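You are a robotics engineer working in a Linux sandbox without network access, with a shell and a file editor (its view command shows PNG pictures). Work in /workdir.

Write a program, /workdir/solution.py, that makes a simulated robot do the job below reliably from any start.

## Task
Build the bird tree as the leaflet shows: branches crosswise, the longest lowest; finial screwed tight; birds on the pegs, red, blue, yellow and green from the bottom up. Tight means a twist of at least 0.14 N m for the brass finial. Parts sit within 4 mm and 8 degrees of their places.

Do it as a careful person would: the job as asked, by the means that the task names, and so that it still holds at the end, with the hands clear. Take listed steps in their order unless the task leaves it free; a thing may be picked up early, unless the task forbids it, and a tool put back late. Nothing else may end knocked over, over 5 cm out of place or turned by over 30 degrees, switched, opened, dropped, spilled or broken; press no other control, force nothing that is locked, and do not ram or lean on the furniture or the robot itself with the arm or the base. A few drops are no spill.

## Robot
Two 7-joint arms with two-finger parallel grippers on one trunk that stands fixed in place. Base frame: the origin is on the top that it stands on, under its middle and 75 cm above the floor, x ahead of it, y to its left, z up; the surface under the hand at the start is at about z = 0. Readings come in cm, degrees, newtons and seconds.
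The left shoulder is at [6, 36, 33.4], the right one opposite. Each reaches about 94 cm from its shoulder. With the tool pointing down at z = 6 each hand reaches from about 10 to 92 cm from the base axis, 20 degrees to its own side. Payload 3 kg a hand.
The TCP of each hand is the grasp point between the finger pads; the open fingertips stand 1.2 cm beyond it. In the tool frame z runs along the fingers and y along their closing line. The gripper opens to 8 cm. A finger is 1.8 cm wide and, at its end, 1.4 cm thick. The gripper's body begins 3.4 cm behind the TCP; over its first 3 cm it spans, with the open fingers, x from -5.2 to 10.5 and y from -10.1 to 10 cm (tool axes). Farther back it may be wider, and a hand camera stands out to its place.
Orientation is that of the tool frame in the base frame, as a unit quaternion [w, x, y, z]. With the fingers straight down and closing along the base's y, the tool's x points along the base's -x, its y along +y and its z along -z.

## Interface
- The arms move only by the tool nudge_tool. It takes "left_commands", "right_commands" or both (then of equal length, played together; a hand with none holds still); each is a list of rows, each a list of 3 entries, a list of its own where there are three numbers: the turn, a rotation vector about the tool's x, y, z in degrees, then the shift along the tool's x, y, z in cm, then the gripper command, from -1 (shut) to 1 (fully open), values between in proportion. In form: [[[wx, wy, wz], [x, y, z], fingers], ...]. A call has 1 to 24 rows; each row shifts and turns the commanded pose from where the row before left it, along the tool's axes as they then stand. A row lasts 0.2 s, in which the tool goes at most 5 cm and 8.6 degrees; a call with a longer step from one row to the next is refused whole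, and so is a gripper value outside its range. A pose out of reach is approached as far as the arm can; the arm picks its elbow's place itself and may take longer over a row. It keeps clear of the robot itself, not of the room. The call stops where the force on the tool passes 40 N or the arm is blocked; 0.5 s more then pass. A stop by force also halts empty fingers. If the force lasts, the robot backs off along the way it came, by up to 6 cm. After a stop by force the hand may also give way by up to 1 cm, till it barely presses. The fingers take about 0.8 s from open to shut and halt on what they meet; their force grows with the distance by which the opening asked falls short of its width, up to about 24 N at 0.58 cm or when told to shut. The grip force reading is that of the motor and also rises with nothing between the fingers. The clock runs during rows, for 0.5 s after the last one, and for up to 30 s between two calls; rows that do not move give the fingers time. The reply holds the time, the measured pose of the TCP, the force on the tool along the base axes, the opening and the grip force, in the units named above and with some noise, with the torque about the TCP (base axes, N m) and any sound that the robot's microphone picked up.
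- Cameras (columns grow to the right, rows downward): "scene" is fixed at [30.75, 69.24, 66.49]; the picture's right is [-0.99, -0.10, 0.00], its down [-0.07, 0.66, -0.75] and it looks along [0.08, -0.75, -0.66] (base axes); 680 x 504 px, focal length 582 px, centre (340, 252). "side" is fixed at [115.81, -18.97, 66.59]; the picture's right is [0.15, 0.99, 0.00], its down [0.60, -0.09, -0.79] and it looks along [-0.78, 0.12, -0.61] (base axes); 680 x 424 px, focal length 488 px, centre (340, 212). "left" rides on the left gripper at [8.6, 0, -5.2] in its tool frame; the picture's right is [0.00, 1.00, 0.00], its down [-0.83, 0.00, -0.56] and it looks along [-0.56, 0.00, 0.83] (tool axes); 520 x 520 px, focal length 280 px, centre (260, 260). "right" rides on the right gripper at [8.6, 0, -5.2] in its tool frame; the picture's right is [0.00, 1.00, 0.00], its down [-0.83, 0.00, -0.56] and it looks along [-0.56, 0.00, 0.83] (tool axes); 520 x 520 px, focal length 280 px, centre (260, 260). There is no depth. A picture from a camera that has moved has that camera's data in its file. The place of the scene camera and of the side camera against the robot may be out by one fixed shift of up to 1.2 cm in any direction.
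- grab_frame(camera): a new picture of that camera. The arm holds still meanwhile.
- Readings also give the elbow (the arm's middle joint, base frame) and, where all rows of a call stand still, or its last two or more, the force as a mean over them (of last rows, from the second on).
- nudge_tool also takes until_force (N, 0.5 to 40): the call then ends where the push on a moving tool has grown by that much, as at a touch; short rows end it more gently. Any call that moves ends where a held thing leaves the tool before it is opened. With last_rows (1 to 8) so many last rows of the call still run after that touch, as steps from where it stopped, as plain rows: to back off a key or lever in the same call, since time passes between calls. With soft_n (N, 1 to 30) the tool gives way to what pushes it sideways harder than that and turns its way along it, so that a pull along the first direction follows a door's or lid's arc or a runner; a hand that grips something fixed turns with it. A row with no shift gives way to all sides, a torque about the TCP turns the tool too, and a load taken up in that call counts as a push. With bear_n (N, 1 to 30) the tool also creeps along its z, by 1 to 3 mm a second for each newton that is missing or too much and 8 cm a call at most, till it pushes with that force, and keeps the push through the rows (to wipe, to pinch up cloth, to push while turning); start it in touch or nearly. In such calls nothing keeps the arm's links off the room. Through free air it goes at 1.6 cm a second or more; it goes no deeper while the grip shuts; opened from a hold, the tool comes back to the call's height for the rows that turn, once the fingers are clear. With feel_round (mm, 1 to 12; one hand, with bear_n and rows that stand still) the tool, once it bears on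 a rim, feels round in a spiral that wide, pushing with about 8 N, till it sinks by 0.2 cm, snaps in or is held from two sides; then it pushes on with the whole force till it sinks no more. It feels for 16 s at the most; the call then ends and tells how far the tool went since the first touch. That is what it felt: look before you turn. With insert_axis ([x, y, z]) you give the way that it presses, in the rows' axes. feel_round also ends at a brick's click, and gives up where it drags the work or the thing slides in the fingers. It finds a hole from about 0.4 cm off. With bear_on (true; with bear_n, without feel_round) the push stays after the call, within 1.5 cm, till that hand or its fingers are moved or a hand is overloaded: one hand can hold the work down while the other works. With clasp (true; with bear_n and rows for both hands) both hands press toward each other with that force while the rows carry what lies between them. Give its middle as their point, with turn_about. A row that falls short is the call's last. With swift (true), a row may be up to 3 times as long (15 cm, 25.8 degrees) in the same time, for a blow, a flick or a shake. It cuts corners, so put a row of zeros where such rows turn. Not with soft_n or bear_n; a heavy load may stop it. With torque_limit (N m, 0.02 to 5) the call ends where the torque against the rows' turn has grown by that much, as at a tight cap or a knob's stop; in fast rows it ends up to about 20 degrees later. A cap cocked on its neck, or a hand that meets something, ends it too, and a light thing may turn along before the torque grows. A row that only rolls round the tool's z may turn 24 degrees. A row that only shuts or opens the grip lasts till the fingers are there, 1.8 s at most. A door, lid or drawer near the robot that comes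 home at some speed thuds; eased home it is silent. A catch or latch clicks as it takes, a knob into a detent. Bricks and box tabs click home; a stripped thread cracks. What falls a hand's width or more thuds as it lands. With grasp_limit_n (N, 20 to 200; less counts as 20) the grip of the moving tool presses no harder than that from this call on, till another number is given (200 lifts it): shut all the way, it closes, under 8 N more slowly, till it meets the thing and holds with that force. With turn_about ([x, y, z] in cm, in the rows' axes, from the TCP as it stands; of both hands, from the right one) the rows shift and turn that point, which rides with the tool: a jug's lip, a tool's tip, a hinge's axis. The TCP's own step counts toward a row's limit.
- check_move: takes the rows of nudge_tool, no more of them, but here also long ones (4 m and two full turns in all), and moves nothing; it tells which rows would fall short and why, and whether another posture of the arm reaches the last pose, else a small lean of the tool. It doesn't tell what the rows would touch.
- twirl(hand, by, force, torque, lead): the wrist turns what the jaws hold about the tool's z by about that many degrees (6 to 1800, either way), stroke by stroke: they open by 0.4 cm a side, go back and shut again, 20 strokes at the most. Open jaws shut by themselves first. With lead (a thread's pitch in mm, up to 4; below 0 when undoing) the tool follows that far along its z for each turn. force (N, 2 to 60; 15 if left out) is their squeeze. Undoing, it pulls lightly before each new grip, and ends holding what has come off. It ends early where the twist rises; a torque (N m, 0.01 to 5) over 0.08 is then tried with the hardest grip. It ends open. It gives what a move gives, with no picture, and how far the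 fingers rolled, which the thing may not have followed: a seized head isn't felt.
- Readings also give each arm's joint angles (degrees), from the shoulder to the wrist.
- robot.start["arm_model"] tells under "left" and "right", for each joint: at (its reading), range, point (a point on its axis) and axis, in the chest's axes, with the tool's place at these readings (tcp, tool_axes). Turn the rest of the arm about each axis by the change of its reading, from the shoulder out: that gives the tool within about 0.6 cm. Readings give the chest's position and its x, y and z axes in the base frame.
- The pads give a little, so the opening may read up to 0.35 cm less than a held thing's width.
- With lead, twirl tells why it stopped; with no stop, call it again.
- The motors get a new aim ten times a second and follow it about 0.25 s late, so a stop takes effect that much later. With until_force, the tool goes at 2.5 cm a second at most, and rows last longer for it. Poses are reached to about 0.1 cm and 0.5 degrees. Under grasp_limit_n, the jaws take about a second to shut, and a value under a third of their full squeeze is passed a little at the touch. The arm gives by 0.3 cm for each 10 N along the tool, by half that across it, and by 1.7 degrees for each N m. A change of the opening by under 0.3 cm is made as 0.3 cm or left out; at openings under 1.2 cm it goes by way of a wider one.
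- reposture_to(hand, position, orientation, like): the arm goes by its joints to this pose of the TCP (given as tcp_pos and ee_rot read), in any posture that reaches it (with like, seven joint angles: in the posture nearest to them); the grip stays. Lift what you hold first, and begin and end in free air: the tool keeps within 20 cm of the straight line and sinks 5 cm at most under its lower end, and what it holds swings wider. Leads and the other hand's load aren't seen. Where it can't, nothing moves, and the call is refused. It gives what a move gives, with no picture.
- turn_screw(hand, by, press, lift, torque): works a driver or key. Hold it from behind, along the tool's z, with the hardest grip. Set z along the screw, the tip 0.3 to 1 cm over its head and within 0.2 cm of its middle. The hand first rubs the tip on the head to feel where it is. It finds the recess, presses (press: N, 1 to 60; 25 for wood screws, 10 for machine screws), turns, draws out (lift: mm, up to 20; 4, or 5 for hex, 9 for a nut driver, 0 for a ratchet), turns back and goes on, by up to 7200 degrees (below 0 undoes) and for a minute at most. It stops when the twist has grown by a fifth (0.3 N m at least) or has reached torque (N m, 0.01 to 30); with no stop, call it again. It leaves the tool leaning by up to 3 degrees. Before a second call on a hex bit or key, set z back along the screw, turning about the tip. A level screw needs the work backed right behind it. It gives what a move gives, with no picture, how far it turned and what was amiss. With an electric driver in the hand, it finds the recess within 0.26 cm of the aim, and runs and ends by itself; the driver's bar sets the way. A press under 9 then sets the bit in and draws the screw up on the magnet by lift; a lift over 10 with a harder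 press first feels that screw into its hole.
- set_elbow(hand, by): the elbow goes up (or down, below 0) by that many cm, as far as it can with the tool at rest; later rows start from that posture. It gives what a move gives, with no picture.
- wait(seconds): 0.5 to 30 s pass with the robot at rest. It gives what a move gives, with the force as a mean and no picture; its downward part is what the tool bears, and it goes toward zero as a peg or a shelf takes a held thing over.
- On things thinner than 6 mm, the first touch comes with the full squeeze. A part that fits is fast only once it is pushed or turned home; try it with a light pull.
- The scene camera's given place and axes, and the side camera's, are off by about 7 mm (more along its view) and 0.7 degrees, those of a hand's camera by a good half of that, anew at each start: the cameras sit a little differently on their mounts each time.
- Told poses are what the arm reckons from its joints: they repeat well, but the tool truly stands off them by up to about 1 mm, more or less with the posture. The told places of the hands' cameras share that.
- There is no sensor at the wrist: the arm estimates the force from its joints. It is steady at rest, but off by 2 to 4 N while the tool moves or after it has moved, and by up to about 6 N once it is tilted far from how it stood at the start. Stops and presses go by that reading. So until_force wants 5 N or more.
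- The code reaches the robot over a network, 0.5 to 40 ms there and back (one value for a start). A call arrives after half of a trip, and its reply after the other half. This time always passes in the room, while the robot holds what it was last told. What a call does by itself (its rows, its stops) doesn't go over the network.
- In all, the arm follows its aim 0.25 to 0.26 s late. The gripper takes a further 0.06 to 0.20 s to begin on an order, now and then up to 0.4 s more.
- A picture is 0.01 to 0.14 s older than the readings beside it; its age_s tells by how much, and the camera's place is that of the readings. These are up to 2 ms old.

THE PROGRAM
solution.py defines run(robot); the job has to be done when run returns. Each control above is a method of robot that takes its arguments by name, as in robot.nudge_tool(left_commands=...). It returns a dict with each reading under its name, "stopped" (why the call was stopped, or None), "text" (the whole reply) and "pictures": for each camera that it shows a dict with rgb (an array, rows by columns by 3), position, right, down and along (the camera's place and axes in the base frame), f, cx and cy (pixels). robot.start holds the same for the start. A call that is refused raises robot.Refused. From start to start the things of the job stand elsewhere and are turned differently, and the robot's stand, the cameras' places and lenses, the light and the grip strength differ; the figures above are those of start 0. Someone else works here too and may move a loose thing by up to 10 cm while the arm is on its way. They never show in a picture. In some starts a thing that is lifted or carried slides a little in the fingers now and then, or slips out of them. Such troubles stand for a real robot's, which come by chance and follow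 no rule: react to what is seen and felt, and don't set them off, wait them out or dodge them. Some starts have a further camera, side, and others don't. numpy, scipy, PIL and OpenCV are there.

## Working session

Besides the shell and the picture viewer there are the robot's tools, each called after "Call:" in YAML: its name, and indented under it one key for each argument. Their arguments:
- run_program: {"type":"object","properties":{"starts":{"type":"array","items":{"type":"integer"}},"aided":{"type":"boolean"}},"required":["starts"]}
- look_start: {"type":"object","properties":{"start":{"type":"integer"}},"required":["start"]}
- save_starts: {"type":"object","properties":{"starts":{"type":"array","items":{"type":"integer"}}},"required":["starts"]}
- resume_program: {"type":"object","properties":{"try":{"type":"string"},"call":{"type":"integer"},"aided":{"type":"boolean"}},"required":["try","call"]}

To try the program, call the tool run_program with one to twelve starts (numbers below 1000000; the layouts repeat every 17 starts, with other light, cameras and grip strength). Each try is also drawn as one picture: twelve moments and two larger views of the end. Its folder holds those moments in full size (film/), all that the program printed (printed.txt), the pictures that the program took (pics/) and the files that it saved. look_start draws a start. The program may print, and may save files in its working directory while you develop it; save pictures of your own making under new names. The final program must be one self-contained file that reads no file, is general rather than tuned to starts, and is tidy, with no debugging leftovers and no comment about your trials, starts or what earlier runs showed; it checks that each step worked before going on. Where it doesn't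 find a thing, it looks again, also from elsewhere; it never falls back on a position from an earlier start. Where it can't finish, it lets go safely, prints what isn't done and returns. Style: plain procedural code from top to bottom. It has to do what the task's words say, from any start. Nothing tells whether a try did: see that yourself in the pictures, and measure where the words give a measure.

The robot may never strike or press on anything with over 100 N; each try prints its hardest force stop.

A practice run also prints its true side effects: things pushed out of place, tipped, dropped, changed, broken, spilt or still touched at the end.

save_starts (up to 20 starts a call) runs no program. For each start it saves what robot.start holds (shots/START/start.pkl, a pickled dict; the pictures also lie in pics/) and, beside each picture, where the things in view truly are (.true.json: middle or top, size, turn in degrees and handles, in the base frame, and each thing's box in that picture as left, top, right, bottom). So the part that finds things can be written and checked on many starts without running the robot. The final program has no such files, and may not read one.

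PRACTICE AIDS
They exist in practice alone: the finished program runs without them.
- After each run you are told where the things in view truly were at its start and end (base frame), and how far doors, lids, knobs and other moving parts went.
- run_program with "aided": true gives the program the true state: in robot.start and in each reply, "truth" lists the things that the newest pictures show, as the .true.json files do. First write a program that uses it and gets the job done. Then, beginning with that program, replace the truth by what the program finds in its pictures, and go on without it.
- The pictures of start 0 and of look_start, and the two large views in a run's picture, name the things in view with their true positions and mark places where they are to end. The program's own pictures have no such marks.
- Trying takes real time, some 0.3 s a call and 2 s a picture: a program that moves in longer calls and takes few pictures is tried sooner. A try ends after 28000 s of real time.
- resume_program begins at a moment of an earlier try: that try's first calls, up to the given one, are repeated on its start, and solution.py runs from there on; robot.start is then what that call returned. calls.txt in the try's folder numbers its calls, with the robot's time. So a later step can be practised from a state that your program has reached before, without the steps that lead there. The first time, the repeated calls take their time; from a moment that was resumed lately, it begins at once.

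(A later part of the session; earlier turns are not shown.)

```bash
cd /workdir && cat src/a_base.py src/b_shapes.py src/c_arm.py
```

```text
"""Builds the bird tree: stem, spacers and branches, finial, birds.

Lengths are in cm and angles in degrees. A pose is a 4 x 4 matrix in the base frame.
Each part is found by fitting its shape to the hand cameras' pictures, carried along
paths checked against a model of the table, and looked at again once it is in place.
"""
from itertools import product
from types import SimpleNamespace

import cv2
import numpy as np
from numpy.linalg import inv, norm
from scipy import ndimage
from scipy.sparse.csgraph import dijkstra
from scipy.spatial import ConvexHull
from scipy.spatial.transform import Rotation

HANDS = ("left", "right")
job = SimpleNamespace()


class Setback(Exception):
    """A step did not work as planned; the caller looks again and retries."""


class Failure(Exception):
    """The job cannot be finished."""


# ---------------------------------------------------------------- geometry

def shift(x=0.0, y=0.0, z=0.0):
    pose = np.eye(4)
    pose[:3, 3] = x, y, z
    return pose


def spin(vector):
    """The pose that turns by a rotation vector."""
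    pose = np.eye(4)
    pose[:3, :3] = Rotation.from_rotvec(vector, degrees=True).as_matrix()
    return pose


def turn(axis, angle):
    return spin([angle * (axis == name) for name in "xyz"])


def apply(pose, points):
    return points @ np.swapaxes(pose[..., :3, :3], -1, -2) + pose[..., None, :3, 3]


def moved(pose, offset):
    return shift(*offset) @ pose


def rotation_between(a, b):
    """The rotation vector from pose a to pose b, in a's axes."""
    relative = np.swapaxes(a[..., :3, :3], -1, -2) @ b[..., :3, :3]
    return Rotation.from_matrix(relative).as_rotvec(degrees=True)


def resembles(pose, others, distance):
    """Which of some poses lie within a distance of a pose and are turned much like it."""
    return (norm(rotation_between(pose, others), axis=1) < 20) & (norm((others - pose)[:, :3, 3], axis=1) < distance)


def heading_of(vector):
    return np.degrees(np.arctan2(vector[1], vector[0]))


def lean_of(pose):
    return np.degrees(np.arccos(np.clip(pose[..., 2, 2], -1, 1)))


def pointing(heading, tilt=0.0):
    """The tool's turn when its camera looks toward a heading; a positive tilt lowers the camera."""
    return turn("z", heading) @ turn("y", 180 - tilt)


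def block(low, high, frame=np.eye(4), rounding=0.0):
    """An obstacle: a box between two corners in a frame, with rounded edges."""
    low, high = np.array(low, float), np.array(high, float)
    return frame @ shift(*(low + high) / 2), (high - low) / 2 - rounding, rounding


def ball(centre, radius):
    return shift(*centre), np.zeros(3), radius


def skin(box, spacing):
    """Points spread over the faces of a box."""
    frame, half = box[0], box[1] + box[2]
    ticks = [np.linspace(-h, h, int(np.ceil(2 * h / spacing)) + 1) for h in half]
    points = np.array(list(product(*ticks)))
    return apply(frame, points[(np.abs(points) > half - 1e-6).any(1)])


def gaps(points, boxes):
    """The distance of each point to the nearest of some boxes, below zero inside one."""
    points = points.astype(np.float32)
    nearest = np.full(points.shape[:-1], 50, np.float32)
    for frame, half, rounding in boxes:
        frame = inv(frame).astype(np.float32)
        beyond = np.abs(points @ frame[:3, :3].T + frame[:3, 3]) - half.astype(np.float32)
        x, y, z = np.moveaxis(beyond, -1, 0)
        outside = np.sqrt(np.maximum(x, 0) ** 2 + np.maximum(y, 0) ** 2 + np.maximum(z, 0) ** 2)
        inside = np.minimum(np.maximum(np.maximum(x, y), z), 0)
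        nearest = np.minimum(nearest, outside + inside - rounding)
    return nearest


# ---------------------------------------------------------------- the shapes of the kit

BOARD_TOP, BOARD_HALF = 1.2, (13.5, 44.0)
BASE_TOP, BASE_HALF, STEM_FOOT = 4.0, 5.5, 1.8
STEM_WOOD, STEM_LENGTH = 19.2, 20.0
SPACER_HEIGHT, BRANCH_THICKNESS, PEG_HEIGHT = 3.2, 1.0, 0.85
BRANCH_LENGTHS = (23.0, 20.0, 15.0, 12.0)
BIRD_COLOURS, ROUND_KINDS = ("red", "blue", "yellow", "green"), ("spacer", "finial")


def lathe(profile, frame=np.eye(4), sides=20):
    """The corners of a turned piece, given as (radius, height) pairs."""
    angles = (np.arange(sides) + 0.5) * 2 * np.pi / sides
    return apply(frame, np.array([(r * np.cos(a), r * np.sin(a), z) for r, z in profile for a in angles]))


def egg(radii, frame, rings=11):
    angles = np.linspace(0.1, np.pi - 0.1, rings)
    return apply(frame, lathe(zip(np.sin(angles), np.cos(angles)), sides=2 * rings) * radii)


def brick(low, high, frame=np.eye(4)):
    return apply(frame, np.array(list(product(*zip(low, high))), float))


def square(half, z):
    return lathe([(half * np.sqrt(2), z)], sides=4)


def edge_samples(start, end, facing, other_facing, piece):
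    length = norm(end - start)
    count = int(np.ceil(length / (0.25 + 0.02 * length)))
    return [(*(start + (end - start) * (k + 0.5) / count), *((end - start) / count), *facing, *other_facing, piece)
            for k in range(count)]


def make_shape(pieces, rims=(), stressed=(), bore=0.0, **more):
    """A shape of convex pieces, with points along their edges and along the rims of its holes.

    The edges of the stressed pieces count for more in a fit.
    """
    planes, samples = [], []
    for piece, corners in enumerate(pieces):
        hull = ConvexHull(corners)
        planes.append(np.unique(hull.equations.round(4), axis=0))
        for face, side in product(range(len(hull.simplices)), range(3)):
            other = hull.neighbors[face, side]
            facing, other_facing = hull.equations[[face, other], :3]
            if other > face and facing @ other_facing < 0.9999:
                samples += edge_samples(*corners[np.delete(hull.simplices[face], side)], facing, other_facing, piece)
    for corners, up in rims:
        for start, end in zip(corners, np.roll(corners, 1, 0)):
            samples += edge_samples(start, end, (0, 0, up), (0, 0, up), -1)
    samples = np.array(samples)
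    keep = np.ones(len(samples), bool)
    for (piece, walls), sign in product(enumerate(planes), (0.03, -0.03)):
        beside = samples[:, :3] + sign * (samples[:, 6:9] - samples[:, 9:12])
        keep &= (samples[:, 12] == piece) | (samples[:, 12] < 0) | ((beside @ walls[:, :3].T + walls[:, 3]).max(1) > 0)
    point, run, facing, other_facing, piece = np.split(samples[keep], [3, 6, 9, 12], 1)
    crease = ((facing * other_facing).sum(1) < 0.6) | (piece[:, 0] < 0)
    return SimpleNamespace(pieces=pieces, corners=np.vstack(pieces), planes=planes, point=point, run=run, facing=facing,
                           other_facing=other_facing, piece=piece[:, 0], crease=crease,
                           stress=np.where(np.isin(piece[:, 0], stressed), 5, 1), bore=bore, **more)


def base_shape():
    return make_shape([brick((-BASE_HALF, -BASE_HALF, BASE_TOP - 0.01), (BASE_HALF, BASE_HALF, BASE_TOP))],
                      [(square(0.63, BASE_TOP), 1)], middle=np.array([0, 0, BASE_TOP]), outline=(BASE_HALF, BASE_HALF))


def stem_shape():
    """Its frame is at the lower end, z along it."""
    wood = brick((-0.58, -0.58, 0.02), (0.58, 0.58, STEM_WOOD - 0.02))
    stud = lathe([(0.25, STEM_WOOD), (0.25, STEM_LENGTH)], sides=12)
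    return make_shape([wood, stud], stressed=[1], middle=np.array([0, 0, 9.6]), outline=(9.0, 0.65),
                      boxes=[block((-0.6, -0.6, 0), (0.6, 0.6, STEM_LENGTH))])


def spacer_shape():
    return make_shape([lathe([(1.5, 0), (1.5, SPACER_HEIGHT)])],
                      [(lathe([(0.93, 0)]), -1), (lathe([(0.93, SPACER_HEIGHT)]), 1)], bore=0.93,
                      middle=np.array([0, 0, 1.6]), outline=(0, 1.6),
                      boxes=[block((-1.5, -1.5, -0.1), (1.5, 1.5, 3.3), rounding=0.9)])


def branch_shape(length):
    """Its frame is under the hub, x along it."""
    half, top = length / 2, BRANCH_THICKNESS
    corners = [shift(x * (half - 0.6), y * 0.3) for x, y in product((-1, 1), repeat=2)]
    pegs = [shift(side * (half - 1.1), 0, top) for side in (-1, 1)]
    pieces = [np.vstack([lathe([(0.59, 0.02), (0.59, top - 0.02)], corner, 16) for corner in corners]),
              brick((-1.39, -1.39, 0.02), (1.39, 1.39, top - 0.02))]
    pieces += [lathe([(0.18, 0), (0.18, PEG_HEIGHT - 0.15), (0.08, PEG_HEIGHT)], peg, 12) for peg in pegs]
    boxes = [block((-half, -0.9, 0), (half, 0.9, top)), block((-1.4, -1.4, 0), (1.4, 1.4, top))]
    boxes += [block((-0.25, -0.25, 0), (0.25, 0.25, PEG_HEIGHT), peg) for peg in pegs]
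    return make_shape(pieces, [(square(0.65, top), 1), (square(0.65, 0), -1)], [2, 3], middle=np.array([0, 0, 0.5]),
                      outline=(half - 0.9, 0.95), boxes=boxes, pegs=pegs)


def finial_shape():
    return make_shape([lathe([(1.21, 0), (1.21, 1.58), (0.62, 2.54), (0.02, 3.03)], sides=24)],
                      middle=np.array([0, 0, 1.2]), outline=(0, 1.25),
                      boxes=[block((-1.25, -1.25, -0.2), (1.25, 1.25, 3.0), rounding=0.9)])


def bird_shape():
    """Its frame is under the foot, x where the beak points."""
    tail = (0, -0.52, -0.13), (1.6, 0.52, 0.13), shift(-2.1, 0, 2.21) @ turn("y", 35)
    body = [(1.4 * np.sqrt(1 - ((z - 1.1) / 1.7) ** 2), z) for z in np.arange(0, 2.8, 0.3)]
    pieces = [lathe(body, sides=24), egg((0.87, 0.87, 0.88), shift(0.3, 0, 2.84), 13), brick(*tail),
              lathe([(0.27, -0.6), (0.01, 0)], shift(1.78, 0, 2.85) @ turn("y", 90), 10)]
    pieces += [egg((0.96, 0.22, 0.61), shift(-0.19, side * 1.26, 1.41) @ turn("y", 22), 9) for side in (-1, 1)]
    boxes = [block((-1.4, -1.4, -0.25), (1.4, 1.4, 2.6), rounding=1.25), ball((0.3, 0, 2.84), 0.87), block(*tail)]
    return make_shape(pieces, middle=np.array([0, 0, 1.5]), outline=(0, 1.45), boxes=boxes)


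def kit():
    """All parts in the order in which they go on, each with the level of the tree that it belongs to."""
    def part(name, kind, shape, level):
        return SimpleNamespace(name=name, kind=kind, shape=shape, level=level, pose=None, hand=None, built=False,
                               askew=False, cramped=False, last_place=job.site[:3, 3])

    spacer, bird = spacer_shape(), bird_shape()
    parts = [part("stem", "stem", stem_shape(), 0)]
    for level, length in enumerate(BRANCH_LENGTHS):
        parts += [part("spacer %d" % (level + 1), "spacer", spacer, level),
                  part("%d cm branch" % length, "branch", branch_shape(length), level)]
    parts.append(part("finial", "finial", finial_shape(), 4))
    for (level, colour), which in product(enumerate(BIRD_COLOURS), ("first", "second")):
        parts.append(part("%s %s bird" % (which, colour), colour, bird, level))
    return parts


def furniture(site):
    """The board, the base between its cleats, and the two rests for the stem."""
    (x, y), half, cleat = BOARD_HALF, BASE_HALF, BASE_HALF + 1
    return [block((-x, -y, -1), (x, y, BOARD_TOP), site), block((-half, -half, 0), (half, half, BASE_TOP), site),
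            block((-cleat, -2.8, 0), (cleat, 2.8, 2.3), site), block((-2.8, -cleat, 0), (2.8, cleat, 2.3), site),
            block((-12.6, -33.5, 0), (-9, -32.5, 1.9), site), block((-12.6, -20.9, 0), (-9, -19.9, 1.9), site)]


def part_boxes(part, pose):
    return [(pose @ frame, half, rounding) for frame, half, rounding in part.shape.boxes]


# ---------------------------------------------------------------- the robot's body

CAMERA_MOUNT = shift(8.64, 0, -5.2) @ turn("y", -34.2) @ turn("z", 90)
EASY_POSTURE = np.array([0, 10, 0, 110, 0, 65, -45.0])
POSTURE_WEIGHTS = np.array([0.2, 0.2, 1.0, 0.1, 0.4, 0.2, 0.1])
ARM_RADII = np.array([7.5, 8.5, 7, 7, 4.5, 4.5, 6.5, 6, 6, 5.5, 6.5])


def tool_pose(hand):
    w, x, y, z = job.now[hand + "_ee_rot"]
    return shift(*job.now[hand + "_tcp_pos"]) @ spin(Rotation.from_quat([x, y, z, w]).as_rotvec(degrees=True))


def posture(hand):
    return np.array(job.now[hand + "_joint angles"], float)


def finger_boxes(opening):
    near = opening / 2
    return [block((-0.9, near, -1.2), (0.9, near + 1.4, 1.2), turn("z", side)) for side in (0, 180)] + \
           [block((-1.05, near + 0.4, -3.6), (1.05, near + 2.7, -1.2), turn("z", side)) for side in (0, 180)]


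def hand_boxes(hand):
    """The gripper's body with its camera and the wrist's last link, in the tool frame."""
    return [block((-2.0, -10.2, -11.5), (2.0, 10.2, -3.4)),
            block((-5.2, -1.7, -8.2), (-2.0, 1.7, -4.4)),
            block((-1.4, -1.4, -2.8), (1.4, 1.4, 0.1), CAMERA_MOUNT),
            block((0, -0.6, -0.6), (6.5, 0.6, 0.6), shift(2, 0, -9.7) @ turn("y", -26)),
            block((-3.2, -3.5, -10.5), (3.2, 3.5, -8.5)),
            block((-4.4, -4.4, -16), (4.4, 10, -10.4), turn("z", 0 if hand == "left" else 180))]


def finger_points(opening):
    return np.vstack([skin(box, 0.4) for box in finger_boxes(opening)])


def body_points(hand):
    return np.vstack([skin(box, 1.0 if k == 5 else 0.65) for k, box in enumerate(hand_boxes(hand))])


def arm_axes(hand, postures):
    """Points on the joint axes, their directions and the tool's pose, for many postures."""
    model = job.robot.start["arm_model"][hand]
    frame = np.tile(job.chest, (len(postures), 1, 1))
    points, axes = [], []
    for point, axis, change in zip(np.array(model["point"]), np.array(model["axis"]), (postures - model["at"]).T):
        points.append(frame[:, :3, :3] @ point + frame[:, :3, 3])
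        axes.append(frame[:, :3, :3] @ axis)
        step = np.tile(np.eye(4), (len(postures), 1, 1))
        step[:, :3, :3] = Rotation.from_rotvec(np.outer(change, axis), degrees=True).as_matrix()
        step[:, :3, 3] = point - step[:, :3, :3] @ point
        frame = frame @ step
    tool = shift(*model["tcp"])
    tool[:3, :3] = np.transpose(model["tool_axes"])
    return np.stack(points, 1), np.stack(axes, 1), frame @ tool


def arm_balls(hand, postures):
    """Centres of the balls that cover an arm from the upper arm to the wrist, and the tool's pose.

    The arms mirror each other, so the strut of each forearm passes its wrist on the inner side.
    """
    points, axes, tool = arm_axes(hand, postures)
    upper, elbow, wrist = points[:, 2], points[:, 3], points[:, 4]
    back = axes[:, 4] * np.sign(((elbow - wrist) * axes[:, 4]).sum(1, keepdims=True))
    strut = wrist + (-7.5 if hand == "left" else 7.5) * axes[:, 5]
    behind = tool[:, :3, 3] - 19.5 * tool[:, :3, 2]
    centres = [upper, elbow, wrist + 32 * back, wrist + 23 * back, strut + 16 * back, strut + 8 * back,
               strut, wrist, (wrist + behind) / 2, behind, behind - 5 * tool[:, :3, 2]]
    return np.stack(centres, 1), tool


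def solve_arm(hand, goals, postures, relax=False):
    """Postures that reach the goals, from given ones on, and their ease: 1 is ample, below 0 is out of reach.

    Ease runs out at full stretch, at a joint's end, as the wrist folds back, and as the shoulder nears the leaflet.
    """
    low, high = np.transpose(job.robot.start["arm_model"][hand]["range"])
    postures = np.array(postures, float)
    rounds = 45 if relax else 14
    for count in range(rounds):
        points, axes, tool = arm_axes(hand, postures)
        twist = np.radians(np.einsum("nij,nj->ni", tool[:, :3, :3], rotation_between(tool, goals)))
        error = np.hstack([(goals[:, :3, 3] - tool[:, :3, 3]) / 30, twist])
        jacobian = np.concatenate([np.cross(axes, tool[:, None, :3, 3] - points) / 30, axes], 2)
        undo = jacobian @ inv(np.swapaxes(jacobian, 1, 2) @ jacobian + 0.003 * np.eye(6))
        step = np.degrees(np.einsum("nij,nj->ni", undo, error))
        if relax and count < rounds - 10:
            pull = 0.3 * POSTURE_WEIGHTS * (EASY_POSTURE - postures)
            pull += np.maximum(low + 28 - postures, 0) - np.maximum(postures - high + 28, 0)
            step += pull - np.einsum("nij,nkj,nk->ni", undo, jacobian, pull)
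        postures += step * np.minimum(1, 25 / (np.abs(step).max(1, keepdims=True) + 1e-9))
        if relax:
            postures[:, 6] = (postures[:, 6] - EASY_POSTURE[6] + 180) % 360 - 180 + EASY_POSTURE[6]
        postures[:, :6] = np.clip(postures[:, :6], low[:6], high[:6])
    bulge = points[:, 1] + (7 if hand == "left" else -7) * axes[:, 1] - (0, 0, 6)
    ease = np.min([(np.linalg.svd(jacobian, compute_uv=False)[:, -1] - 0.08) / 0.08,
                   (np.minimum(postures - low, high - postures).min(1) - 2) / 10,
                   (135 - np.abs(postures[:, 4]) + 2 * postures[:, 5]) / 30, gaps(bulge, job.leaflet) - 4], 0)
    return postures, np.where(norm(error, axis=1) < 0.004, ease, -1)


def best_postures(hand, goals, least_ease=0.5, steps=()):
    """For each goal an easy, free posture near the present one, and its cost (infinite if there is none).

    From that posture the tool can also make some steps along its own axes.
    """
    now = posture(hand)
    seeds = np.array([now, EASY_POSTURE, EASY_POSTURE + (0, 0, 0, 0, 80, 0, 0), EASY_POSTURE - (0, 0, 0, 0, 80, 0, 0)])
    repeated = np.repeat(goals, len(seeds), 0)
    postures, ease = solve_arm(hand, repeated, np.tile(seeds, (len(goals), 1)), relax=True)
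    good = (ease > least_ease) & (arm_gap(hand, postures) > 1 + 2 * least_ease)
    for step in steps:
        if good.any():
            stepped, stepped_ease = solve_arm(hand, repeated[good] @ shift(*step), postures[good])
            ease[good] = np.minimum(ease[good], stepped_ease)
            good[good] = (stepped_ease > least_ease) & (arm_gap(hand, stepped) > 1 + least_ease)
    cost = np.sqrt(((postures - EASY_POSTURE) ** 2) @ POSTURE_WEIGHTS) / 60 + np.abs(postures - now).max(1) / 200
    cost = np.where(good, cost + 3 * np.maximum(1 - ease, 0), np.inf).reshape(len(goals), -1)
    return postures.reshape(len(goals), -1, 7)[np.arange(len(goals)), cost.argmin(1)], cost.min(1)


def can_slide_to(hand, tools):
    """Whether an arm gets to each of some poses near by without taking up another posture."""
    return solve_arm(hand, tools, np.tile(posture(hand), (len(tools), 1)))[1] > 0.1


# ---------------------------------------------------------------- what is in the way

def obstacles(hand, without=None):
    """All that a hand must keep clear of: first the ground, then the robot, the leaflet and the parts.

    A hand that waits for its turn will find the other arm at rest.
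    """
    other = HANDS[hand == "left"]
    centres, tool = arm_balls(other, (posture(other) if hand == job.moving else job.rest[other])[None])
    boxes = job.ground + job.fixed + job.unseen + job.leaflet
    boxes += [ball(centre, radius + 1) for centre, radius in zip(centres[0], ARM_RADII)]
    boxes += [(tool[0] @ frame, half, 1.0) for frame, half, _ in hand_boxes(other) + finger_boxes(8)]
    for part in job.parts:
        if part.pose is not None and part.hand != hand and part is not without:
            boxes += part_boxes(part, tool[0] @ part.in_hand if part.hand else part.pose)
    return boxes


def clustered(points):
    """Points in equally long groups that each lie close together, with the groups' centres and radii."""
    cell = np.unique(np.floor(points / 3.5), axis=0, return_inverse=True)[1].ravel()
    groups = [points[cell == k] for k in range(cell.max() + 1)]
    groups = np.array([np.resize(group[first:first + 24], (24, 3))
                       for group in groups for first in range(0, len(group), 24)])
    centres = (groups.min(1) + groups.max(1)) / 2
    return groups, centres, norm(groups - centres[:, None], axis=2).max(1)


def least_gap(poses, cloud, boxes):
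    """For each pose, the least distance from a clustered cloud that rides on it to some boxes, 3 at most."""
    groups, centres, radii = cloud
    least, placed, middle = np.full(len(poses), 3.0), apply(poses, centres), centres.mean(0)
    reach, middles = (norm(centres - middle, axis=1) + radii).max(), apply(poses, middle[None])[:, 0]
    for box in boxes:
        near = np.flatnonzero((gaps(middles, [box]) - reach < least) & (least > -0.3))
        if len(near):
            gap = gaps(placed[near], [box])
            least[near] = np.minimum(least[near], (gap + radii).min(1))
            pose, group = np.nonzero((gap - radii < least[near, None]) & (least[near, None] > -0.3))
            np.minimum.at(least, near[pose], gaps(apply(poses[near[pose]], groups[group]), [box]).min(1))
    return least


def arm_gap(hand, postures):
    return (gaps(arm_balls(hand, postures)[0], obstacles(hand)) - ARM_RADII).min(1)


def carried_cloud(hand):
    """The hand as it is, with what it holds, as points in the tool frame."""
    points = [job.body[hand][0].reshape(-1, 3), finger_points(job.now[hand + "_width"])]
    for part in job.parts:
        if part.hand == hand:
            points += [skin(box, 0.8) for box in part_boxes(part, part.in_hand)]
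    return clustered(np.unique(np.vstack(points), axis=0))


def room_around(hand, tools):
    """The room that a hand, its load and its arm have at some poses near by; below zero out of reach."""
    postures, ease = solve_arm(hand, tools, np.tile(posture(hand), (len(tools), 1)))
    room = np.minimum(least_gap(tools, carried_cloud(hand), obstacles(hand)), arm_gap(hand, postures))
    return np.where(ease > -0.5, room, -1)


# ---------------------------------------------------------------- moving

def call(control, **arguments):
    try:
        reply = getattr(job.robot, control)(**arguments)
    except job.robot.Refused as refusal:
        raise Setback("the robot refused: %s" % refusal) from refusal
    job.now = {**job.now, **reply}
    return reply


def slide(hand, goal, pace=4.0, **options):
    """Moves the tool straight to a pose, by at most pace cm a row; tells why it stopped early, if so."""
    tool = job.aim[hand]
    way, twist = goal[:3, 3] - tool[:3, 3], rotation_between(tool, goal)
    count = int(max(1, np.ceil(norm(way) / pace), np.ceil(norm(twist) / 7)))
    rows = []
    for _ in range(count):
        rows.append([(twist / count).tolist(), (way @ tool[:3, :3] / count).tolist(), job.grip[hand]])
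        tool = tool @ spin(twist / count)
    rows.append([[0, 0, 0], [0, 0, 0], job.grip[hand]])
    for first in range(0, count, 24):
        reply = call("nudge_tool", **{hand + "_commands": rows[first:first + 24]}, **options)
        job.aim[hand] = tool_pose(hand)
        if reply["stopped"]:
            return reply["stopped"]
        if "out of reach" in reply["text"]:
            raise Setback("the %s arm fell short" % hand)
    job.aim[hand] = goal
    return None


def set_opening(hand, opening):
    job.grip[hand] = float(np.clip(opening / 4 - 1, -1, 1))
    call("nudge_tool", **{hand + "_commands": [[[0, 0, 0], [0, 0, 0], job.grip[hand]]]})
    return job.now[hand + "_width"]


def leg_is_free(hand, start, end, cloud, boxes, margin):
    """Whether the straight way between two postures keeps a margin; it may begin and end closer to things."""
    tools = arm_axes(hand, np.linspace(start, end, 9))[2]
    length = norm(np.diff(apply(tools, cloud[1]), axis=0), axis=2).max(1).sum()
    count = int(length / 1.5) + 3
    centres, tools = arm_balls(hand, np.linspace(start, end, count))
    line = np.linspace(tools[0, :3, 3], tools[-1, :3, 3], count)
    if norm(tools[:, :3, 3] - line, axis=1).max() > 17 or tools[:, 2, 3].min() < line[:, 2].min() - 3.5:
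        return False
    gap = np.minimum(least_gap(tools, cloud, boxes), (gaps(centres, boxes) - ARM_RADII).min(1))
    gone = np.linspace(0, length, count)
    wanted = np.minimum(gap[0] - 0.15 + 0.12 * gone, gap[-1] - 0.15 + 0.12 * gone[::-1])
    return (gap >= np.minimum(wanted, margin)).all()


def detours(hand, start):
    """A posture and others above, behind and beside it, through which a way may lead."""
    tool = arm_axes(hand, start[None])[2][0]
    home = job.chest[:3, 3] + job.robot.start["arm_model"][hand]["point"][0] - tool[:3, 3]
    home *= (1, 1, 0) / norm(home[:2])
    offsets = [(0, 0, rise) - back * tool[:3, 2] + inward * home
               for rise, back, inward in [(5, 0, 0), (0, 7, 0), (11, 0, 0), (8, 8, 0), (18, 0, 0), (18, 0, 10),
                                          (26, 0, 5), (34, 0, 12), (22, 0, -10)]]
    offsets += [(job.site @ turn("z", angle))[:3, 0] * 7 + (0, 0, 1) for angle in range(0, 360, 45)]
    postures, ease = solve_arm(hand, np.array([moved(tool, offset) for offset in offsets]), [start] * len(offsets))
    return np.vstack([start, postures[ease > 0.2]])


def find_way(hand, start, end, margin):
    """The shortest free chain of postures between two, or None."""
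    cloud, boxes = carried_cloud(hand), obstacles(hand)
    stops = np.vstack([job.rest[hand], *(detours(hand, around) for around in (start, end, (start + end) / 2))])
    roomy = np.minimum(least_gap(arm_axes(hand, stops)[2], cloud, boxes), arm_gap(hand, stops)) > 1
    stops = np.vstack([start, end, stops[roomy]])
    lengths, free = np.abs(stops[:, None] - stops).max(2) + 10, np.eye(len(stops), dtype=bool)
    while True:
        onward = dijkstra(lengths, indices=1, return_predecessors=True)[1]
        if onward[0] < 0:
            return None
        chain = [0]
        while chain[-1] != 1:
            chain.append(onward[chain[-1]])
        for a, b in zip(chain, chain[1:]):
            free[a, b] = free[a, b] or leg_is_free(hand, stops[a], stops[b], cloud, boxes, margin)
            if not free[a, b]:
                lengths[a, b] = lengths[b, a] = np.inf
                break
        else:
            return stops[chain[1:]]


def reposture(hand, pose, like):
    """Takes the arm by its joints to a pose; false if the robot refuses."""
    x, y, z, w = Rotation.from_matrix(pose[:3, :3]).as_quat()
    try:
        stopped = call("reposture_to", hand=hand, position=pose[:3, 3].tolist(), orientation=[w, x, y, z],
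                       like=like.tolist())["stopped"]
    except Setback:
        return False
    job.aim[hand] = tool_pose(hand) if stopped else pose
    if stopped:
        raise Setback(stopped)
    return True


def strides(hand, stop):
    """Postures on the straight way to one, closer together near things, since over a long leg the arm may stray."""
    postures = np.linspace(posture(hand), stop, 41)
    points = apply(arm_axes(hand, postures)[2], carried_cloud(hand)[1])
    longest = np.maximum(2.5 * gaps(points[1:], obstacles(hand)).min(1), 12)
    share = np.cumsum(norm(np.diff(points, axis=0), axis=2).max(1) / longest)
    return postures[1 + np.searchsorted(share, np.linspace(0, share[-1], int(share[-1]) + 2)[1:-1])]


def go_part_way(hand, stop):
    """Where the robot refuses a leg to a posture: goes half of it, or else straightens the wrist, or goes a little."""
    start, cloud, boxes = posture(hand), carried_cloud(hand), obstacles(hand)
    straightened = np.where(np.arange(7) == 5, EASY_POSTURE, start)
    vias = [(start + stop) / 2, start + (stop - start) / 5]
    if all(leg_is_free(hand, *leg, cloud, boxes, 0.9) for leg in ((start, straightened), (straightened, stop))):
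        vias.insert(1, straightened)
    return any(reposture(hand, arm_axes(hand, via[None])[2][0], via) for via in vias if np.abs(via - start).max() > 10)


def travel(hand, goal, end):
    """Takes the arm through free air to a pose, which it reaches in a given posture."""
    job.moving = hand
    for margin in (1.8, 0.9):
        way = find_way(hand, posture(hand), end, margin)
        if way is not None:
            break
    else:
        raise Setback("no free way for the %s arm" % hand)
    for stop, pose in zip(way, [*arm_axes(hand, way)[2][:-1], goal]):
        for via in strides(hand, stop):
            reposture(hand, arm_axes(hand, via[None])[2][0], via)
        refusals = 0
        while not reposture(hand, pose, stop):
            refusals += 1
            if refusals > 4 or not go_part_way(hand, stop):
                raise Setback("the %s arm refused a move" % hand)


def go_to(hand, pose, steps):
    """Takes the tool to the first of some steps off a pose, in a posture from which it can slide to all of them."""
    park(HANDS[hand == "left"])
    job.tried, goal = (hand, pose), pose @ shift(*steps[0])
    end, cost = best_postures(hand, pose[None], 0, steps)
    if np.isinf(cost[0]):
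        raise Setback("it is out of the %s arm's reach" % hand)
    travel(hand, goal, solve_arm(hand, goal[None], end)[0][0])


def rest_pose(hand):
    return shift(38, 42 if hand == "left" else -42, 44) @ pointing(0)


def park(hand):
    if np.abs(posture(hand) - job.rest[hand]).max() > 8:
        travel(hand, rest_pose(hand), job.rest[hand])


def wake_up(robot):
    vars(job).clear()
    job.robot, job.now = robot, dict(robot.start)
    job.parts, job.leaflet, job.unseen, job.failed, job.moving, job.tried = [], [], [], [], None, None
    job.chest = shift(*robot.start["chest position"])
    job.chest[:3, :3] = np.transpose(robot.start["chest axes"])
    job.aim = {hand: tool_pose(hand) for hand in HANDS}
    job.grip = {hand: job.now[hand + "_width"] / 4 - 1 for hand in HANDS}
    job.lens, job.cast = {hand: np.eye(4) for hand in HANDS}, {}
    job.body = {hand: clustered(body_points(hand)) for hand in HANDS}
    job.rest = {hand: solve_arm(hand, rest_pose(hand)[None], [EASY_POSTURE], relax=True)[0][0] for hand in HANDS}
    job.ground = [block((-200, -200, -50), (200, 200, 0))]
    job.fixed = [block((-8, -4, -5), (4, 4, 120), rounding=3), block((-6, -6, -5), (6, 6, 11), rounding=5),
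                 block((-14, -3.2, 7), (8, 3.2, 12.5))]
    for side in (-36, 36):
        job.fixed += [block((-10, side - 9, -9), (14, side + 9, 30), rounding=8), ball((6, side, 33), 12)]
```

```bash
cd /workdir && cat src/d_see.py src/e_fit.py src/f_survey.py
```

```text
# ---------------------------------------------------------------- pictures

# Hue from and to, saturation from and to, least brightness.
COLOURS = {"red": (-12, 11, 0.5, 1, 35), "blue": (200, 228, 0.36, 1, 25), "yellow": (35, 60, 0.5, 1, 35),
           "green": (95, 145, 0.26, 1, 20), "finial": (34, 60, 0.33, 1, 25), "spacer": (22, 40, 0.16, 0.52, 62),
           "stem": (23, 37, 0.36, 0.7, 62), "branch": (-35, 24, 0.1, 0.62, 25)}


def as_view(camera, picture):
    """A picture with its camera's told pose; that of a hand's camera is corrected by job.lens."""
    told = shift(*picture["position"])
    left, _, right = np.linalg.svd(np.stack([picture["right"], picture["down"], picture["along"]], 1))
    told[:3, :3] = left @ right
    rgb = cv2.GaussianBlur(np.asarray(picture["rgb"], np.float32), (0, 0), 0.7)
    view = SimpleNamespace(camera=camera, told=told, focal=picture["f"], rgb=rgb, kinds={},
                           centre=np.array([picture["cx"], picture["cy"]]) - 0.5, free=np.ones(rgb.shape[:2], bool))
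    if camera in HANDS:
        view.tool = told @ inv(CAMERA_MOUNT)
        view.tool[:3, 3] = job.now[camera + "_tcp_pos"]
        view.told, view.opening = view.tool @ CAMERA_MOUNT, job.now[camera + "_width"]
        mask_gripper(view)
    return view


def look(camera):
    return as_view(camera, call("grab_frame", camera=camera)["pictures"][camera])


def eye_of(view):
    return view.told @ job.lens.get(view.camera, np.eye(4))


def project(view, points, eye=None):
    local = apply(inv(eye_of(view) if eye is None else eye), points)
    return local[..., :2] / np.maximum(local[..., 2:], 0.5) * view.focal + view.centre


def pick_pixels(image, pixels, outside=0):
    """The image's values at the nearest pixels."""
    column, row = np.moveaxis(np.rint(pixels).astype(int), -1, 0)
    inside = (column >= 0) & (column < image.shape[1]) & (row >= 0) & (row < image.shape[0])
    values = image[np.where(inside, row, 0), np.where(inside, column, 0)]
    values[~inside] = outside
    return values


def paint_hull(mask, pixels):
    hull = cv2.convexHull(np.rint(np.clip(pixels, -3000, 3000) * 8).astype(np.int32))
    cv2.fillConvexPoly(mask, hull, 1, shift=3)


def mask_gripper(view):
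    """Leaves out the pixels of a hand's picture that its own fingers and body cover."""
    mask = np.zeros(view.rgb.shape[:2], np.uint8)
    for box in finger_boxes(view.opening + 0.1) + [block((-2, -10, -5), (2, 10, -3.5))]:
        paint_hull(mask, project(view, apply(view.tool, skin(box, 30))))
    view.free = cv2.dilate(mask, np.ones((7, 7), np.uint8)) == 0


def floor_grid(xs, ys, z):
    return np.stack(np.broadcast_arrays(xs[:, None], ys[None, :], z), -1).astype(float)


def board_colour(view):
    """Where a picture has the board's greyish teal, judged against the picture's own whites."""
    rgb = cv2.GaussianBlur(view.rgb, (0, 0), 1.5) + 4
    light = rgb.mean(2)
    whites = rgb[(light > np.percentile(light, 75)) & (rgb.max(2) < 252)]
    red, green, blue = np.moveaxis(np.log(rgb / np.median(whites / whites[:, 1:2], 0)), -1, 0)
    return (red - green < -0.05) & (red - green > -0.3) & (np.abs(blue - green - 0.03) < 0.12)


def locate_board(views):
    """The rough pose of the board's middle on the table, x away from the robot, and how well it matches."""
    xs, ys = np.arange(-10.0, 110), np.arange(-90.0, 90)
    grid = floor_grid(xs, ys, BOARD_TOP)
    teal = np.any([pick_pixels(board_colour(view) & view.free, project(view, grid)) for view in views], 0)
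    offsets = floor_grid(np.arange(-50.0, 51), np.arange(-50.0, 51), 0)
    best = (-np.inf, None)
    for heading in np.arange(-90, 90, 1.5):
        x, y, _ = np.moveaxis(np.abs(apply(turn("z", -heading), offsets)), -1, 0)
        face = (x < BOARD_HALF[0] - 0.85) & (y < BOARD_HALF[1] - 0.85) & (np.maximum(x, y) > BASE_HALF + 1)
        weights = np.where(face, 1.0, -1.0 * ((x < BOARD_HALF[0] + 4) & (y < BOARD_HALF[1] + 4))) / face.sum()
        match = cv2.filter2D(teal.astype(np.float32), -1, weights.astype(np.float32), borderType=cv2.BORDER_CONSTANT)
        i, j = np.unravel_index(match.argmax(), match.shape)
        if match[i, j] > best[0]:
            away = np.cos(np.radians(heading - heading_of((xs[i], ys[j])))) > 0
            best = (match[i, j], shift(xs[i], ys[j]) @ turn("z", heading if away else heading + 180))
    return best[1], best[0]


def balance_colours(hand, views):
    """Notes the colour cast of a hand's camera, as it shows on the board."""
    grid = apply(job.site, floor_grid(np.arange(-12.0, 12), np.arange(-42.0, 42), BOARD_TOP))
    colours = np.vstack([pick_pixels(view.rgb, project(view, grid))[pick_pixels(view.free, project(view, grid))]
                         for view in views]) + 1
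    job.cast[hand] = (np.median(colours / colours[:, 1:2], 0) / (0.89, 1, 1.02)).astype(np.float32)


def kind_mask(view, kind):
    """Where a picture has the colour of a kind of part."""
    if not view.kinds:
        hue, strength, light = np.moveaxis(cv2.cvtColor(view.rgb / job.cast[view.camera], cv2.COLOR_RGB2HSV), -1, 0)
        hue = (hue + 60) % 360 - 60
        view.kinds = {name: (hue > first) & (hue < last) & (strength > pale) & (strength < vivid) & (light > dark)
                      for name, (first, last, pale, vivid, dark) in COLOURS.items()}
        holes = ndimage.label(~view.kinds["spacer"])[0]
        view.kinds["spacer"] |= np.bincount(holes.ravel())[holes] < 2500
    return view.kinds[kind]


# ---------------------------------------------------------------- fitting a shape to pictures

CHROMA = (2.0 * np.eye(3) - 0.45).astype(np.float32)


def box_planes(box):
    frame, half, rounding = box
    normals = np.vstack([frame[:3, :3].T, -frame[:3, :3].T])
    return np.column_stack([normals, -normals @ frame[:3, 3] - np.tile(half + 0.8 * rounding, 2)])


def crossing(points, eye, planes):
    """Whether the sight lines through some points meet a convex piece, and whether in front of them."""
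    depth = points @ planes[:, :3].T + planes[:, 3]
    rate = (eye - points) @ planes[:, :3].T
    along = -depth / np.where(np.abs(rate) < 1e-9, 1e-9, rate)
    enter, leave = np.where(rate < 0, along, -np.inf).max(1), np.where(rate >= 0, along, np.inf).min(1)
    meets = (enter < leave) & (enter < 1)
    return meets, meets & (leave > 0.002)


def through_bore(shape, eye):
    """Which edge points an eye, in the shape's frame, sees through the other end of its bore."""
    point = shape.point
    along = (2 * (shape.middle[2] - point[:, 2]) / (eye[2] - point[:, 2] + 1e-9))[:, None]
    return norm((point + along * (eye - point))[:, :2], axis=1) < shape.bore - 0.08


def visible_edges(shape, view, seen, covers):
    """The shape's edge points that show when it has the pose seen in the camera's frame.

    Gives them with their outward directions in the picture, the pixels of edge that each
    stands for, and whether each lies on the outline.
    """
    eye = inv(seen)[:3, 3]
    front, other_front = ((facing * (eye - shape.point)).sum(1) > 0 for facing in (shape.facing, shape.other_facing))
    far_rim = (shape.piece < 0) & ~front & through_bore(shape, eye)
    index = np.flatnonzero((front != other_front) | (shape.crease & front) | far_rim)
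    point, outline = shape.point[index], (front != other_front)[index]
    pixel = project(view, point, inv(seen))
    run = project(view, point + 0.1 * shape.run[index], inv(seen)) - pixel
    normal = run[:, ::-1] * (1, -1) / (norm(run, axis=1, keepdims=True) + 1e-9)
    outward = shape.facing[index] + shape.other_facing[index]
    normal *= np.where(((project(view, point + 0.01 * outward, inv(seen)) - pixel) * normal).sum(1) < 0, -1, 1)[:, None]
    shows = (apply(seen, point)[:, 2] > 2) & pick_pixels(view.free, pixel)
    for piece, planes in enumerate(shape.planes):
        meets, hides = crossing(point, eye, planes)
        shows &= ~hides | (shape.piece[index] == piece) | far_rim[index]
        outline &= ~meets | (shape.piece[index] == piece)
    for box in covers:
        shows &= ~crossing(apply(seen, point), np.zeros(3), box_planes(box))[1]
    weight = np.minimum(10 * norm(run, axis=1), 8) * shape.stress[index]
    return point[shows], normal[shows], weight[shows], outline[shows]


def edge_peaks(view, pixel, normal, outline, reach, kind):
    """Along each line, where the picture's four likeliest edges lie, and how likely each is."""
    offsets = np.arange(-reach - 3, reach + 3.1, 0.5)
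    lines = (pixel[:, None] + offsets[:, None] * normal[:, None]).astype(np.float32)
    colour = cv2.remap(view.rgb, lines, None, cv2.INTER_CUBIC, borderMode=cv2.BORDER_REPLICATE)
    slope = norm((colour[:, 2:] - colour[:, :-2]) @ CHROMA, axis=2) / (colour.mean((1, 2))[:, None] + 30)
    before, peak, after = slope[:, 4:-6], slope[:, 5:-5], slope[:, 6:-4]
    score = peak ** 2 / (peak ** 2 + 0.06 ** 2) * ((peak > before) & (peak >= after))
    place = offsets[6:-6] + 0.25 * (before - after) / np.minimum(before - 2 * peak + after, -1e-6)
    if kind is not None:
        own = cv2.remap(kind_mask(view, kind).astype(np.float32), lines, None, cv2.INTER_LINEAR)
        inside, outside = (own[:, :-12] + own[:, 2:-10]) / 2, (own[:, 12:] + own[:, 10:-2]) / 2
        score *= np.where(outline[:, None], (0.55 + 0.45 * inside) * (1 - 0.4 * outside), 1)
    best = np.argsort(-score, 1)[:, :4]
    return np.take_along_axis(place, best, 1), np.take_along_axis(score, best, 1)


def measure_edges(shape, placing, guess, views, kind, covers, reach):
    """For all edge points in all views: the edges found, their scores and weights, and how they move with the guess."""
    found = []
    for view in views:
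        seen = placing(guess, view)
        point, normal, weight, outline = visible_edges(shape, view, seen, covers(view))
        if len(point) > 3:
            pixel = project(view, point, inv(seen))
            nudged = np.array([placing(guess + step, view) for step in 0.01 * np.eye(len(guess))])
            motion = ((project(view, point, inv(nudged)) - pixel) * normal).sum(2).T / 0.01
            span = np.clip(reach * np.percentile(norm(motion, axis=1), 80), 3, 40).round()
            found.append((*edge_peaks(view, pixel, normal, outline, span, kind), weight, motion))
    return [np.concatenate(column) for column in zip(*found)]


def search_edges(place, score, weight, motion, scale):
    """The change of the guess that brings the most edge points onto edges, by ever narrower random trials."""
    random = np.random.default_rng(0)
    some = random.choice(len(weight), 250, p=weight / weight.sum())
    place, score, motion = (values[some].astype(np.float32) for values in (place, score, motion))
    mean, spread = np.zeros(motion.shape[1]), scale ** 2 * np.eye(motion.shape[1])
    for _ in range(6):
        trials = random.multivariate_normal(mean, spread, 400).astype(np.float32)
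        trials[0] = mean
        offsets = trials @ motion.T
        width = np.maximum(0.35 * offsets.std(0), 0.9)[:, None]
        match = (score / (1 + ((offsets[..., None] - place) / width) ** 2)).max(2).mean(1)
        best = trials[np.argsort(0.002 * (trials ** 2).sum(1) - match)[:30]]
        mean, spread = best.mean(0), 1.3 * np.cov(best.T) + 1e-6 * np.eye(len(mean))
    return mean


def fit_edges(shape, placing, count, views, kind=None, covers=lambda view: ()):
    """Finds count numbers, each about 0 +- 1, for which placing(numbers, view) lays the shape on the picture's edges.

    Gives them, the share of the edges that match, and how many pixels of edge there were to match.
    """
    guess, quality, amount = np.zeros(count), 0.0, 0.0
    for reach, searching in ((2.5, True), (0.8, True), (0.2, False)):
        found = measure_edges(shape, placing, guess, views, kind, covers, reach)
        if not found:
            return guess, 0.0, 0.0
        place, score, weight, motion = found
        change = search_edges(*found, reach / 2.5) if searching else np.zeros(count)
        for width in (2.0, 1.5, 1.0, 1.0, 0.8, 0.8):
            miss = place - (motion @ change)[:, None]
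            match = score * np.exp(-0.5 * (miss / width) ** 2)
            miss, match = np.take_along_axis(miss, match.argmax(1)[:, None], 1)[:, 0], match.max(1)
            weighted = motion.T * (weight * match / 4)
            change += np.linalg.solve(weighted @ motion + np.eye(count), weighted @ miss - guess - change)
        guess, quality, amount = guess + change, weight @ match / weight.sum(), weight.sum()
    return guess, quality, amount


def nudge(numbers):
    return shift(*numbers[:3]) @ spin(numbers[3:])


def calibrate(hand, views):
    """Finds the base, and with it how the hand's camera really sits on its mount; tells how well they match."""
    shape, quality = base_shape(), 0.0
    for site_spread, lens_spread in (((1.2, 1.2, 0.1, 0, 0, 1.5), (0, 0, 0, 0, 0, 0)),
                                     ((0.3, 0.3, 0.1, 0.2, 0.2, 0.5), (0.4, 0.4, 0.5, 0.5, 0.5, 0.5)),
                                     ((0.3, 0.3, 0.1, 0.2, 0.2, 0.5), (0.3, 0.3, 0.3, 0.4, 0.4, 0.4))):
        def placing(numbers, view):
            return inv(eye_of(view) @ nudge(numbers[6:] * lens_spread)) @ job.site @ nudge(numbers[:6] * site_spread)

        numbers, quality, _ = fit_edges(shape, placing, 12, views)
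        job.lens[hand] = job.lens[hand] @ nudge(numbers[6:] * lens_spread)
        site = job.site @ nudge(numbers[:6] * site_spread)
        job.site = shift(*apply(site, np.array([[0, 0, BASE_TOP]]))[0, :2]) @ turn("z", heading_of(site[:, 0]))
    for view in views:
        mask_gripper(view)
    return quality


def covers_for(part, pose):
    """The things that may hide a part at a pose, as a function that gives them in a view's camera frame."""
    others = [other for other in job.parts if other is not part]
    size = norm(part.shape.corners - part.shape.middle, axis=1).max()
    known = {}

    def covers(view):
        if id(view) not in known:
            boxes = furniture(job.site)[:2] * (part.kind is not None) + job.leaflet
            for other in others:
                if other.hand == view.camera:
                    boxes += part_boxes(other, view.tool @ other.in_hand)
                elif other.hand is None and other.pose is not None:
                    boxes += part_boxes(other, other.pose)
            sight, back = np.linspace(eye_of(view)[:3, 3], centre_of(part.shape, pose), 16), inv(eye_of(view))
            near = [box for box in boxes if gaps(sight, [box]).min() < size + 0.7]
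            known[id(view)] = [(back @ frame, half - 0.06, rounding) for frame, half, rounding in near]
        return known[id(view)]

    return covers


def centre_of(shape, pose):
    return apply(pose, shape.middle[None])[..., 0, :]


def swell(shape, amount):
    """Lets a shape seem a little larger or smaller than it is, so that blur is not taken for distance."""
    scale = 1 + amount * (0.003 if shape.outline[0] else 0.02)
    return shift(*shape.middle) @ np.diag([scale, scale, scale, 1]) @ shift(*-shape.middle)


def fit_pose(shape, pose, views, spread, kind, covers):
    """Fits a shape that may be off a pose by a spread: along its own x, y, z, and in turns about its middle."""
    def posed(numbers):
        return pose @ shift(*shape.middle) @ nudge(numbers[:6] * spread) @ shift(*-shape.middle)

    def placing(numbers, view):
        return inv(eye_of(view)) @ posed(numbers) @ swell(shape, numbers[6])

    numbers, quality, amount = fit_edges(shape, placing, 7, views, kind, covers)
    return posed(numbers), quality * min(1.0, amount / 120)


def edge_match(shape, pose, views, kind, covers):
    """The share of a shape's edges that lie near edges of the pictures, with no fitting."""
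    matched, amount = 0.0, 1.0
    for view in views:
        seen = inv(eye_of(view)) @ pose
        point, normal, weight, outline = visible_edges(shape, view, seen, covers(view))
        if len(point):
            width = max(1.2, 0.12 * view.focal / norm(seen[:3, 3]))
            place, score = edge_peaks(view, project(view, point, inv(seen)), normal, outline, round(2 * width), kind)
            matched += weight @ (score * np.exp(-0.5 * (place / width) ** 2)).max(1)
            amount += weight.sum()
    return matched / amount

# ---------------------------------------------------------------- looking around

def view_poses(target, distance, headings, tilts):
    """Tool poses that show a point in the clear part of the hand's picture."""
    spot = CAMERA_MOUNT[:3, 3] + distance * turn("y", -20)[:3, 2]
    return np.array([shift(*target) @ pointing(*way) @ shift(*-spot) for way in product(headings, tilts)])


def open_poses(hand, poses):
    """The postures for some poses and their costs, infinite where the hand has no room."""
    postures, cost = best_postures(hand, poses)
    cost[least_gap(poses, carried_cloud(hand), obstacles(hand)) < 2] = np.inf
    return postures, cost


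def look_from(hand, poses, extra_cost=0):
    """A picture from the easiest of some poses, or None if none can be reached."""
    park(HANDS[hand == "left"])
    postures, cost = open_poses(hand, poses)
    cost += extra_cost
    for k in np.argsort(cost)[:4]:
        if np.isfinite(cost[k]):
            try:
                travel(hand, poses[k], postures[k])
                return look(hand)
            except Setback:
                continue
    return None


def views_of_base(hand):
    """Pictures of the base with the hand turned in as many different ways as come easily."""
    poses = view_poses(job.site[:3, 3] + (0, 0, BASE_TOP), 22, range(0, 360, 30), (-55, -20, 18))
    park(HANDS[hand == "left"])
    postures, cost = open_poses(hand, poses)
    chosen = [cost.argmin()]
    for _ in range(7):
        apart = np.min([norm(rotation_between(poses[k], poses), axis=1) for k in chosen], 0)
        chosen.append((apart - 20 * cost).argmax())
    views = []
    while chosen:
        k = min(chosen, key=lambda k: np.abs(postures[k] - posture(hand)).max())
        chosen.remove(k)
        views.append(look_from(hand, poses[k:k + 1]))
    return [view for view in views if view is not None]


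def handiest(point):
    """The hands in the order of how easily they get above a point."""
    return sorted(HANDS, key=lambda hand: abs(norm(point[:2] - (6, 36 if hand == "left" else -36)) - 50))


def views_of_table(spots, distance):
    """Pictures looking down on some points of the table."""
    views = []
    for spot in sorted(spots, key=lambda spot: handiest(spot)[0]):
        poses = view_poses(spot, distance, range(0, 360, 30), (-20, -32, -8))
        for hand in handiest(spot):
            view = look_from(hand, poses, np.tile((0, 0.5, 0.5), 12))
            if view is not None:
                views.append(view)
                break
    return views


def table_spots(xs, ys):
    return list(apply(job.site, floor_grid(np.array(xs), np.array(ys), 0).reshape(-1, 3)))


def find_base():
    """Finds the board, then the base on it, and calibrates the hands' cameras there; gives far and close pictures."""
    overview = [as_view(camera, picture) for camera, picture in job.robot.start["pictures"].items()]
    for attempt in range(3):
        job.site, match = locate_board(overview)
        found, leaning = bool(match > 0.5), job.site @ shift(-14.5) @ turn("y", -30)
        job.unseen = [block((-25, -50, -5), (25, 50, 5), job.site), block((-10, -37, 0), (0, 23, 31), leaning)] * found
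        for hand in HANDS:
            park(hand)
        overview = [look(camera) for camera in job.robot.start["pictures"] if camera in HANDS or attempt or not found]
        if found or attempt:
            close = {}
            for hand in HANDS:
                job.lens[hand], close[hand] = np.eye(4), views_of_base(hand)
                if calibrate(hand, close[hand]) < 0.5:
                    break
                balance_colours(hand, close[hand])
            else:
                return [view for view in overview if view.camera in HANDS], close["left"] + close["right"]
            overview += sum(close.values(), [])
    raise Setback("the base was not found")


def get_bearings():
    """Finds the base and the leaflet; gives pictures of the whole table."""
    overview, close = find_base()
    table = views_of_table(table_spots((-9, 11), (-36, -18, 0, 18, 36)), 28)
    for hand in HANDS:
        calibrate(hand, [view for view in close + table + overview if view.camera == hand])
    locate_leaflet(table + overview)
    job.ground += furniture(job.site)
    job.base = SimpleNamespace(kind=None, shape=base_shape(), pose=job.site, seat=job.site)
    return table + close
```

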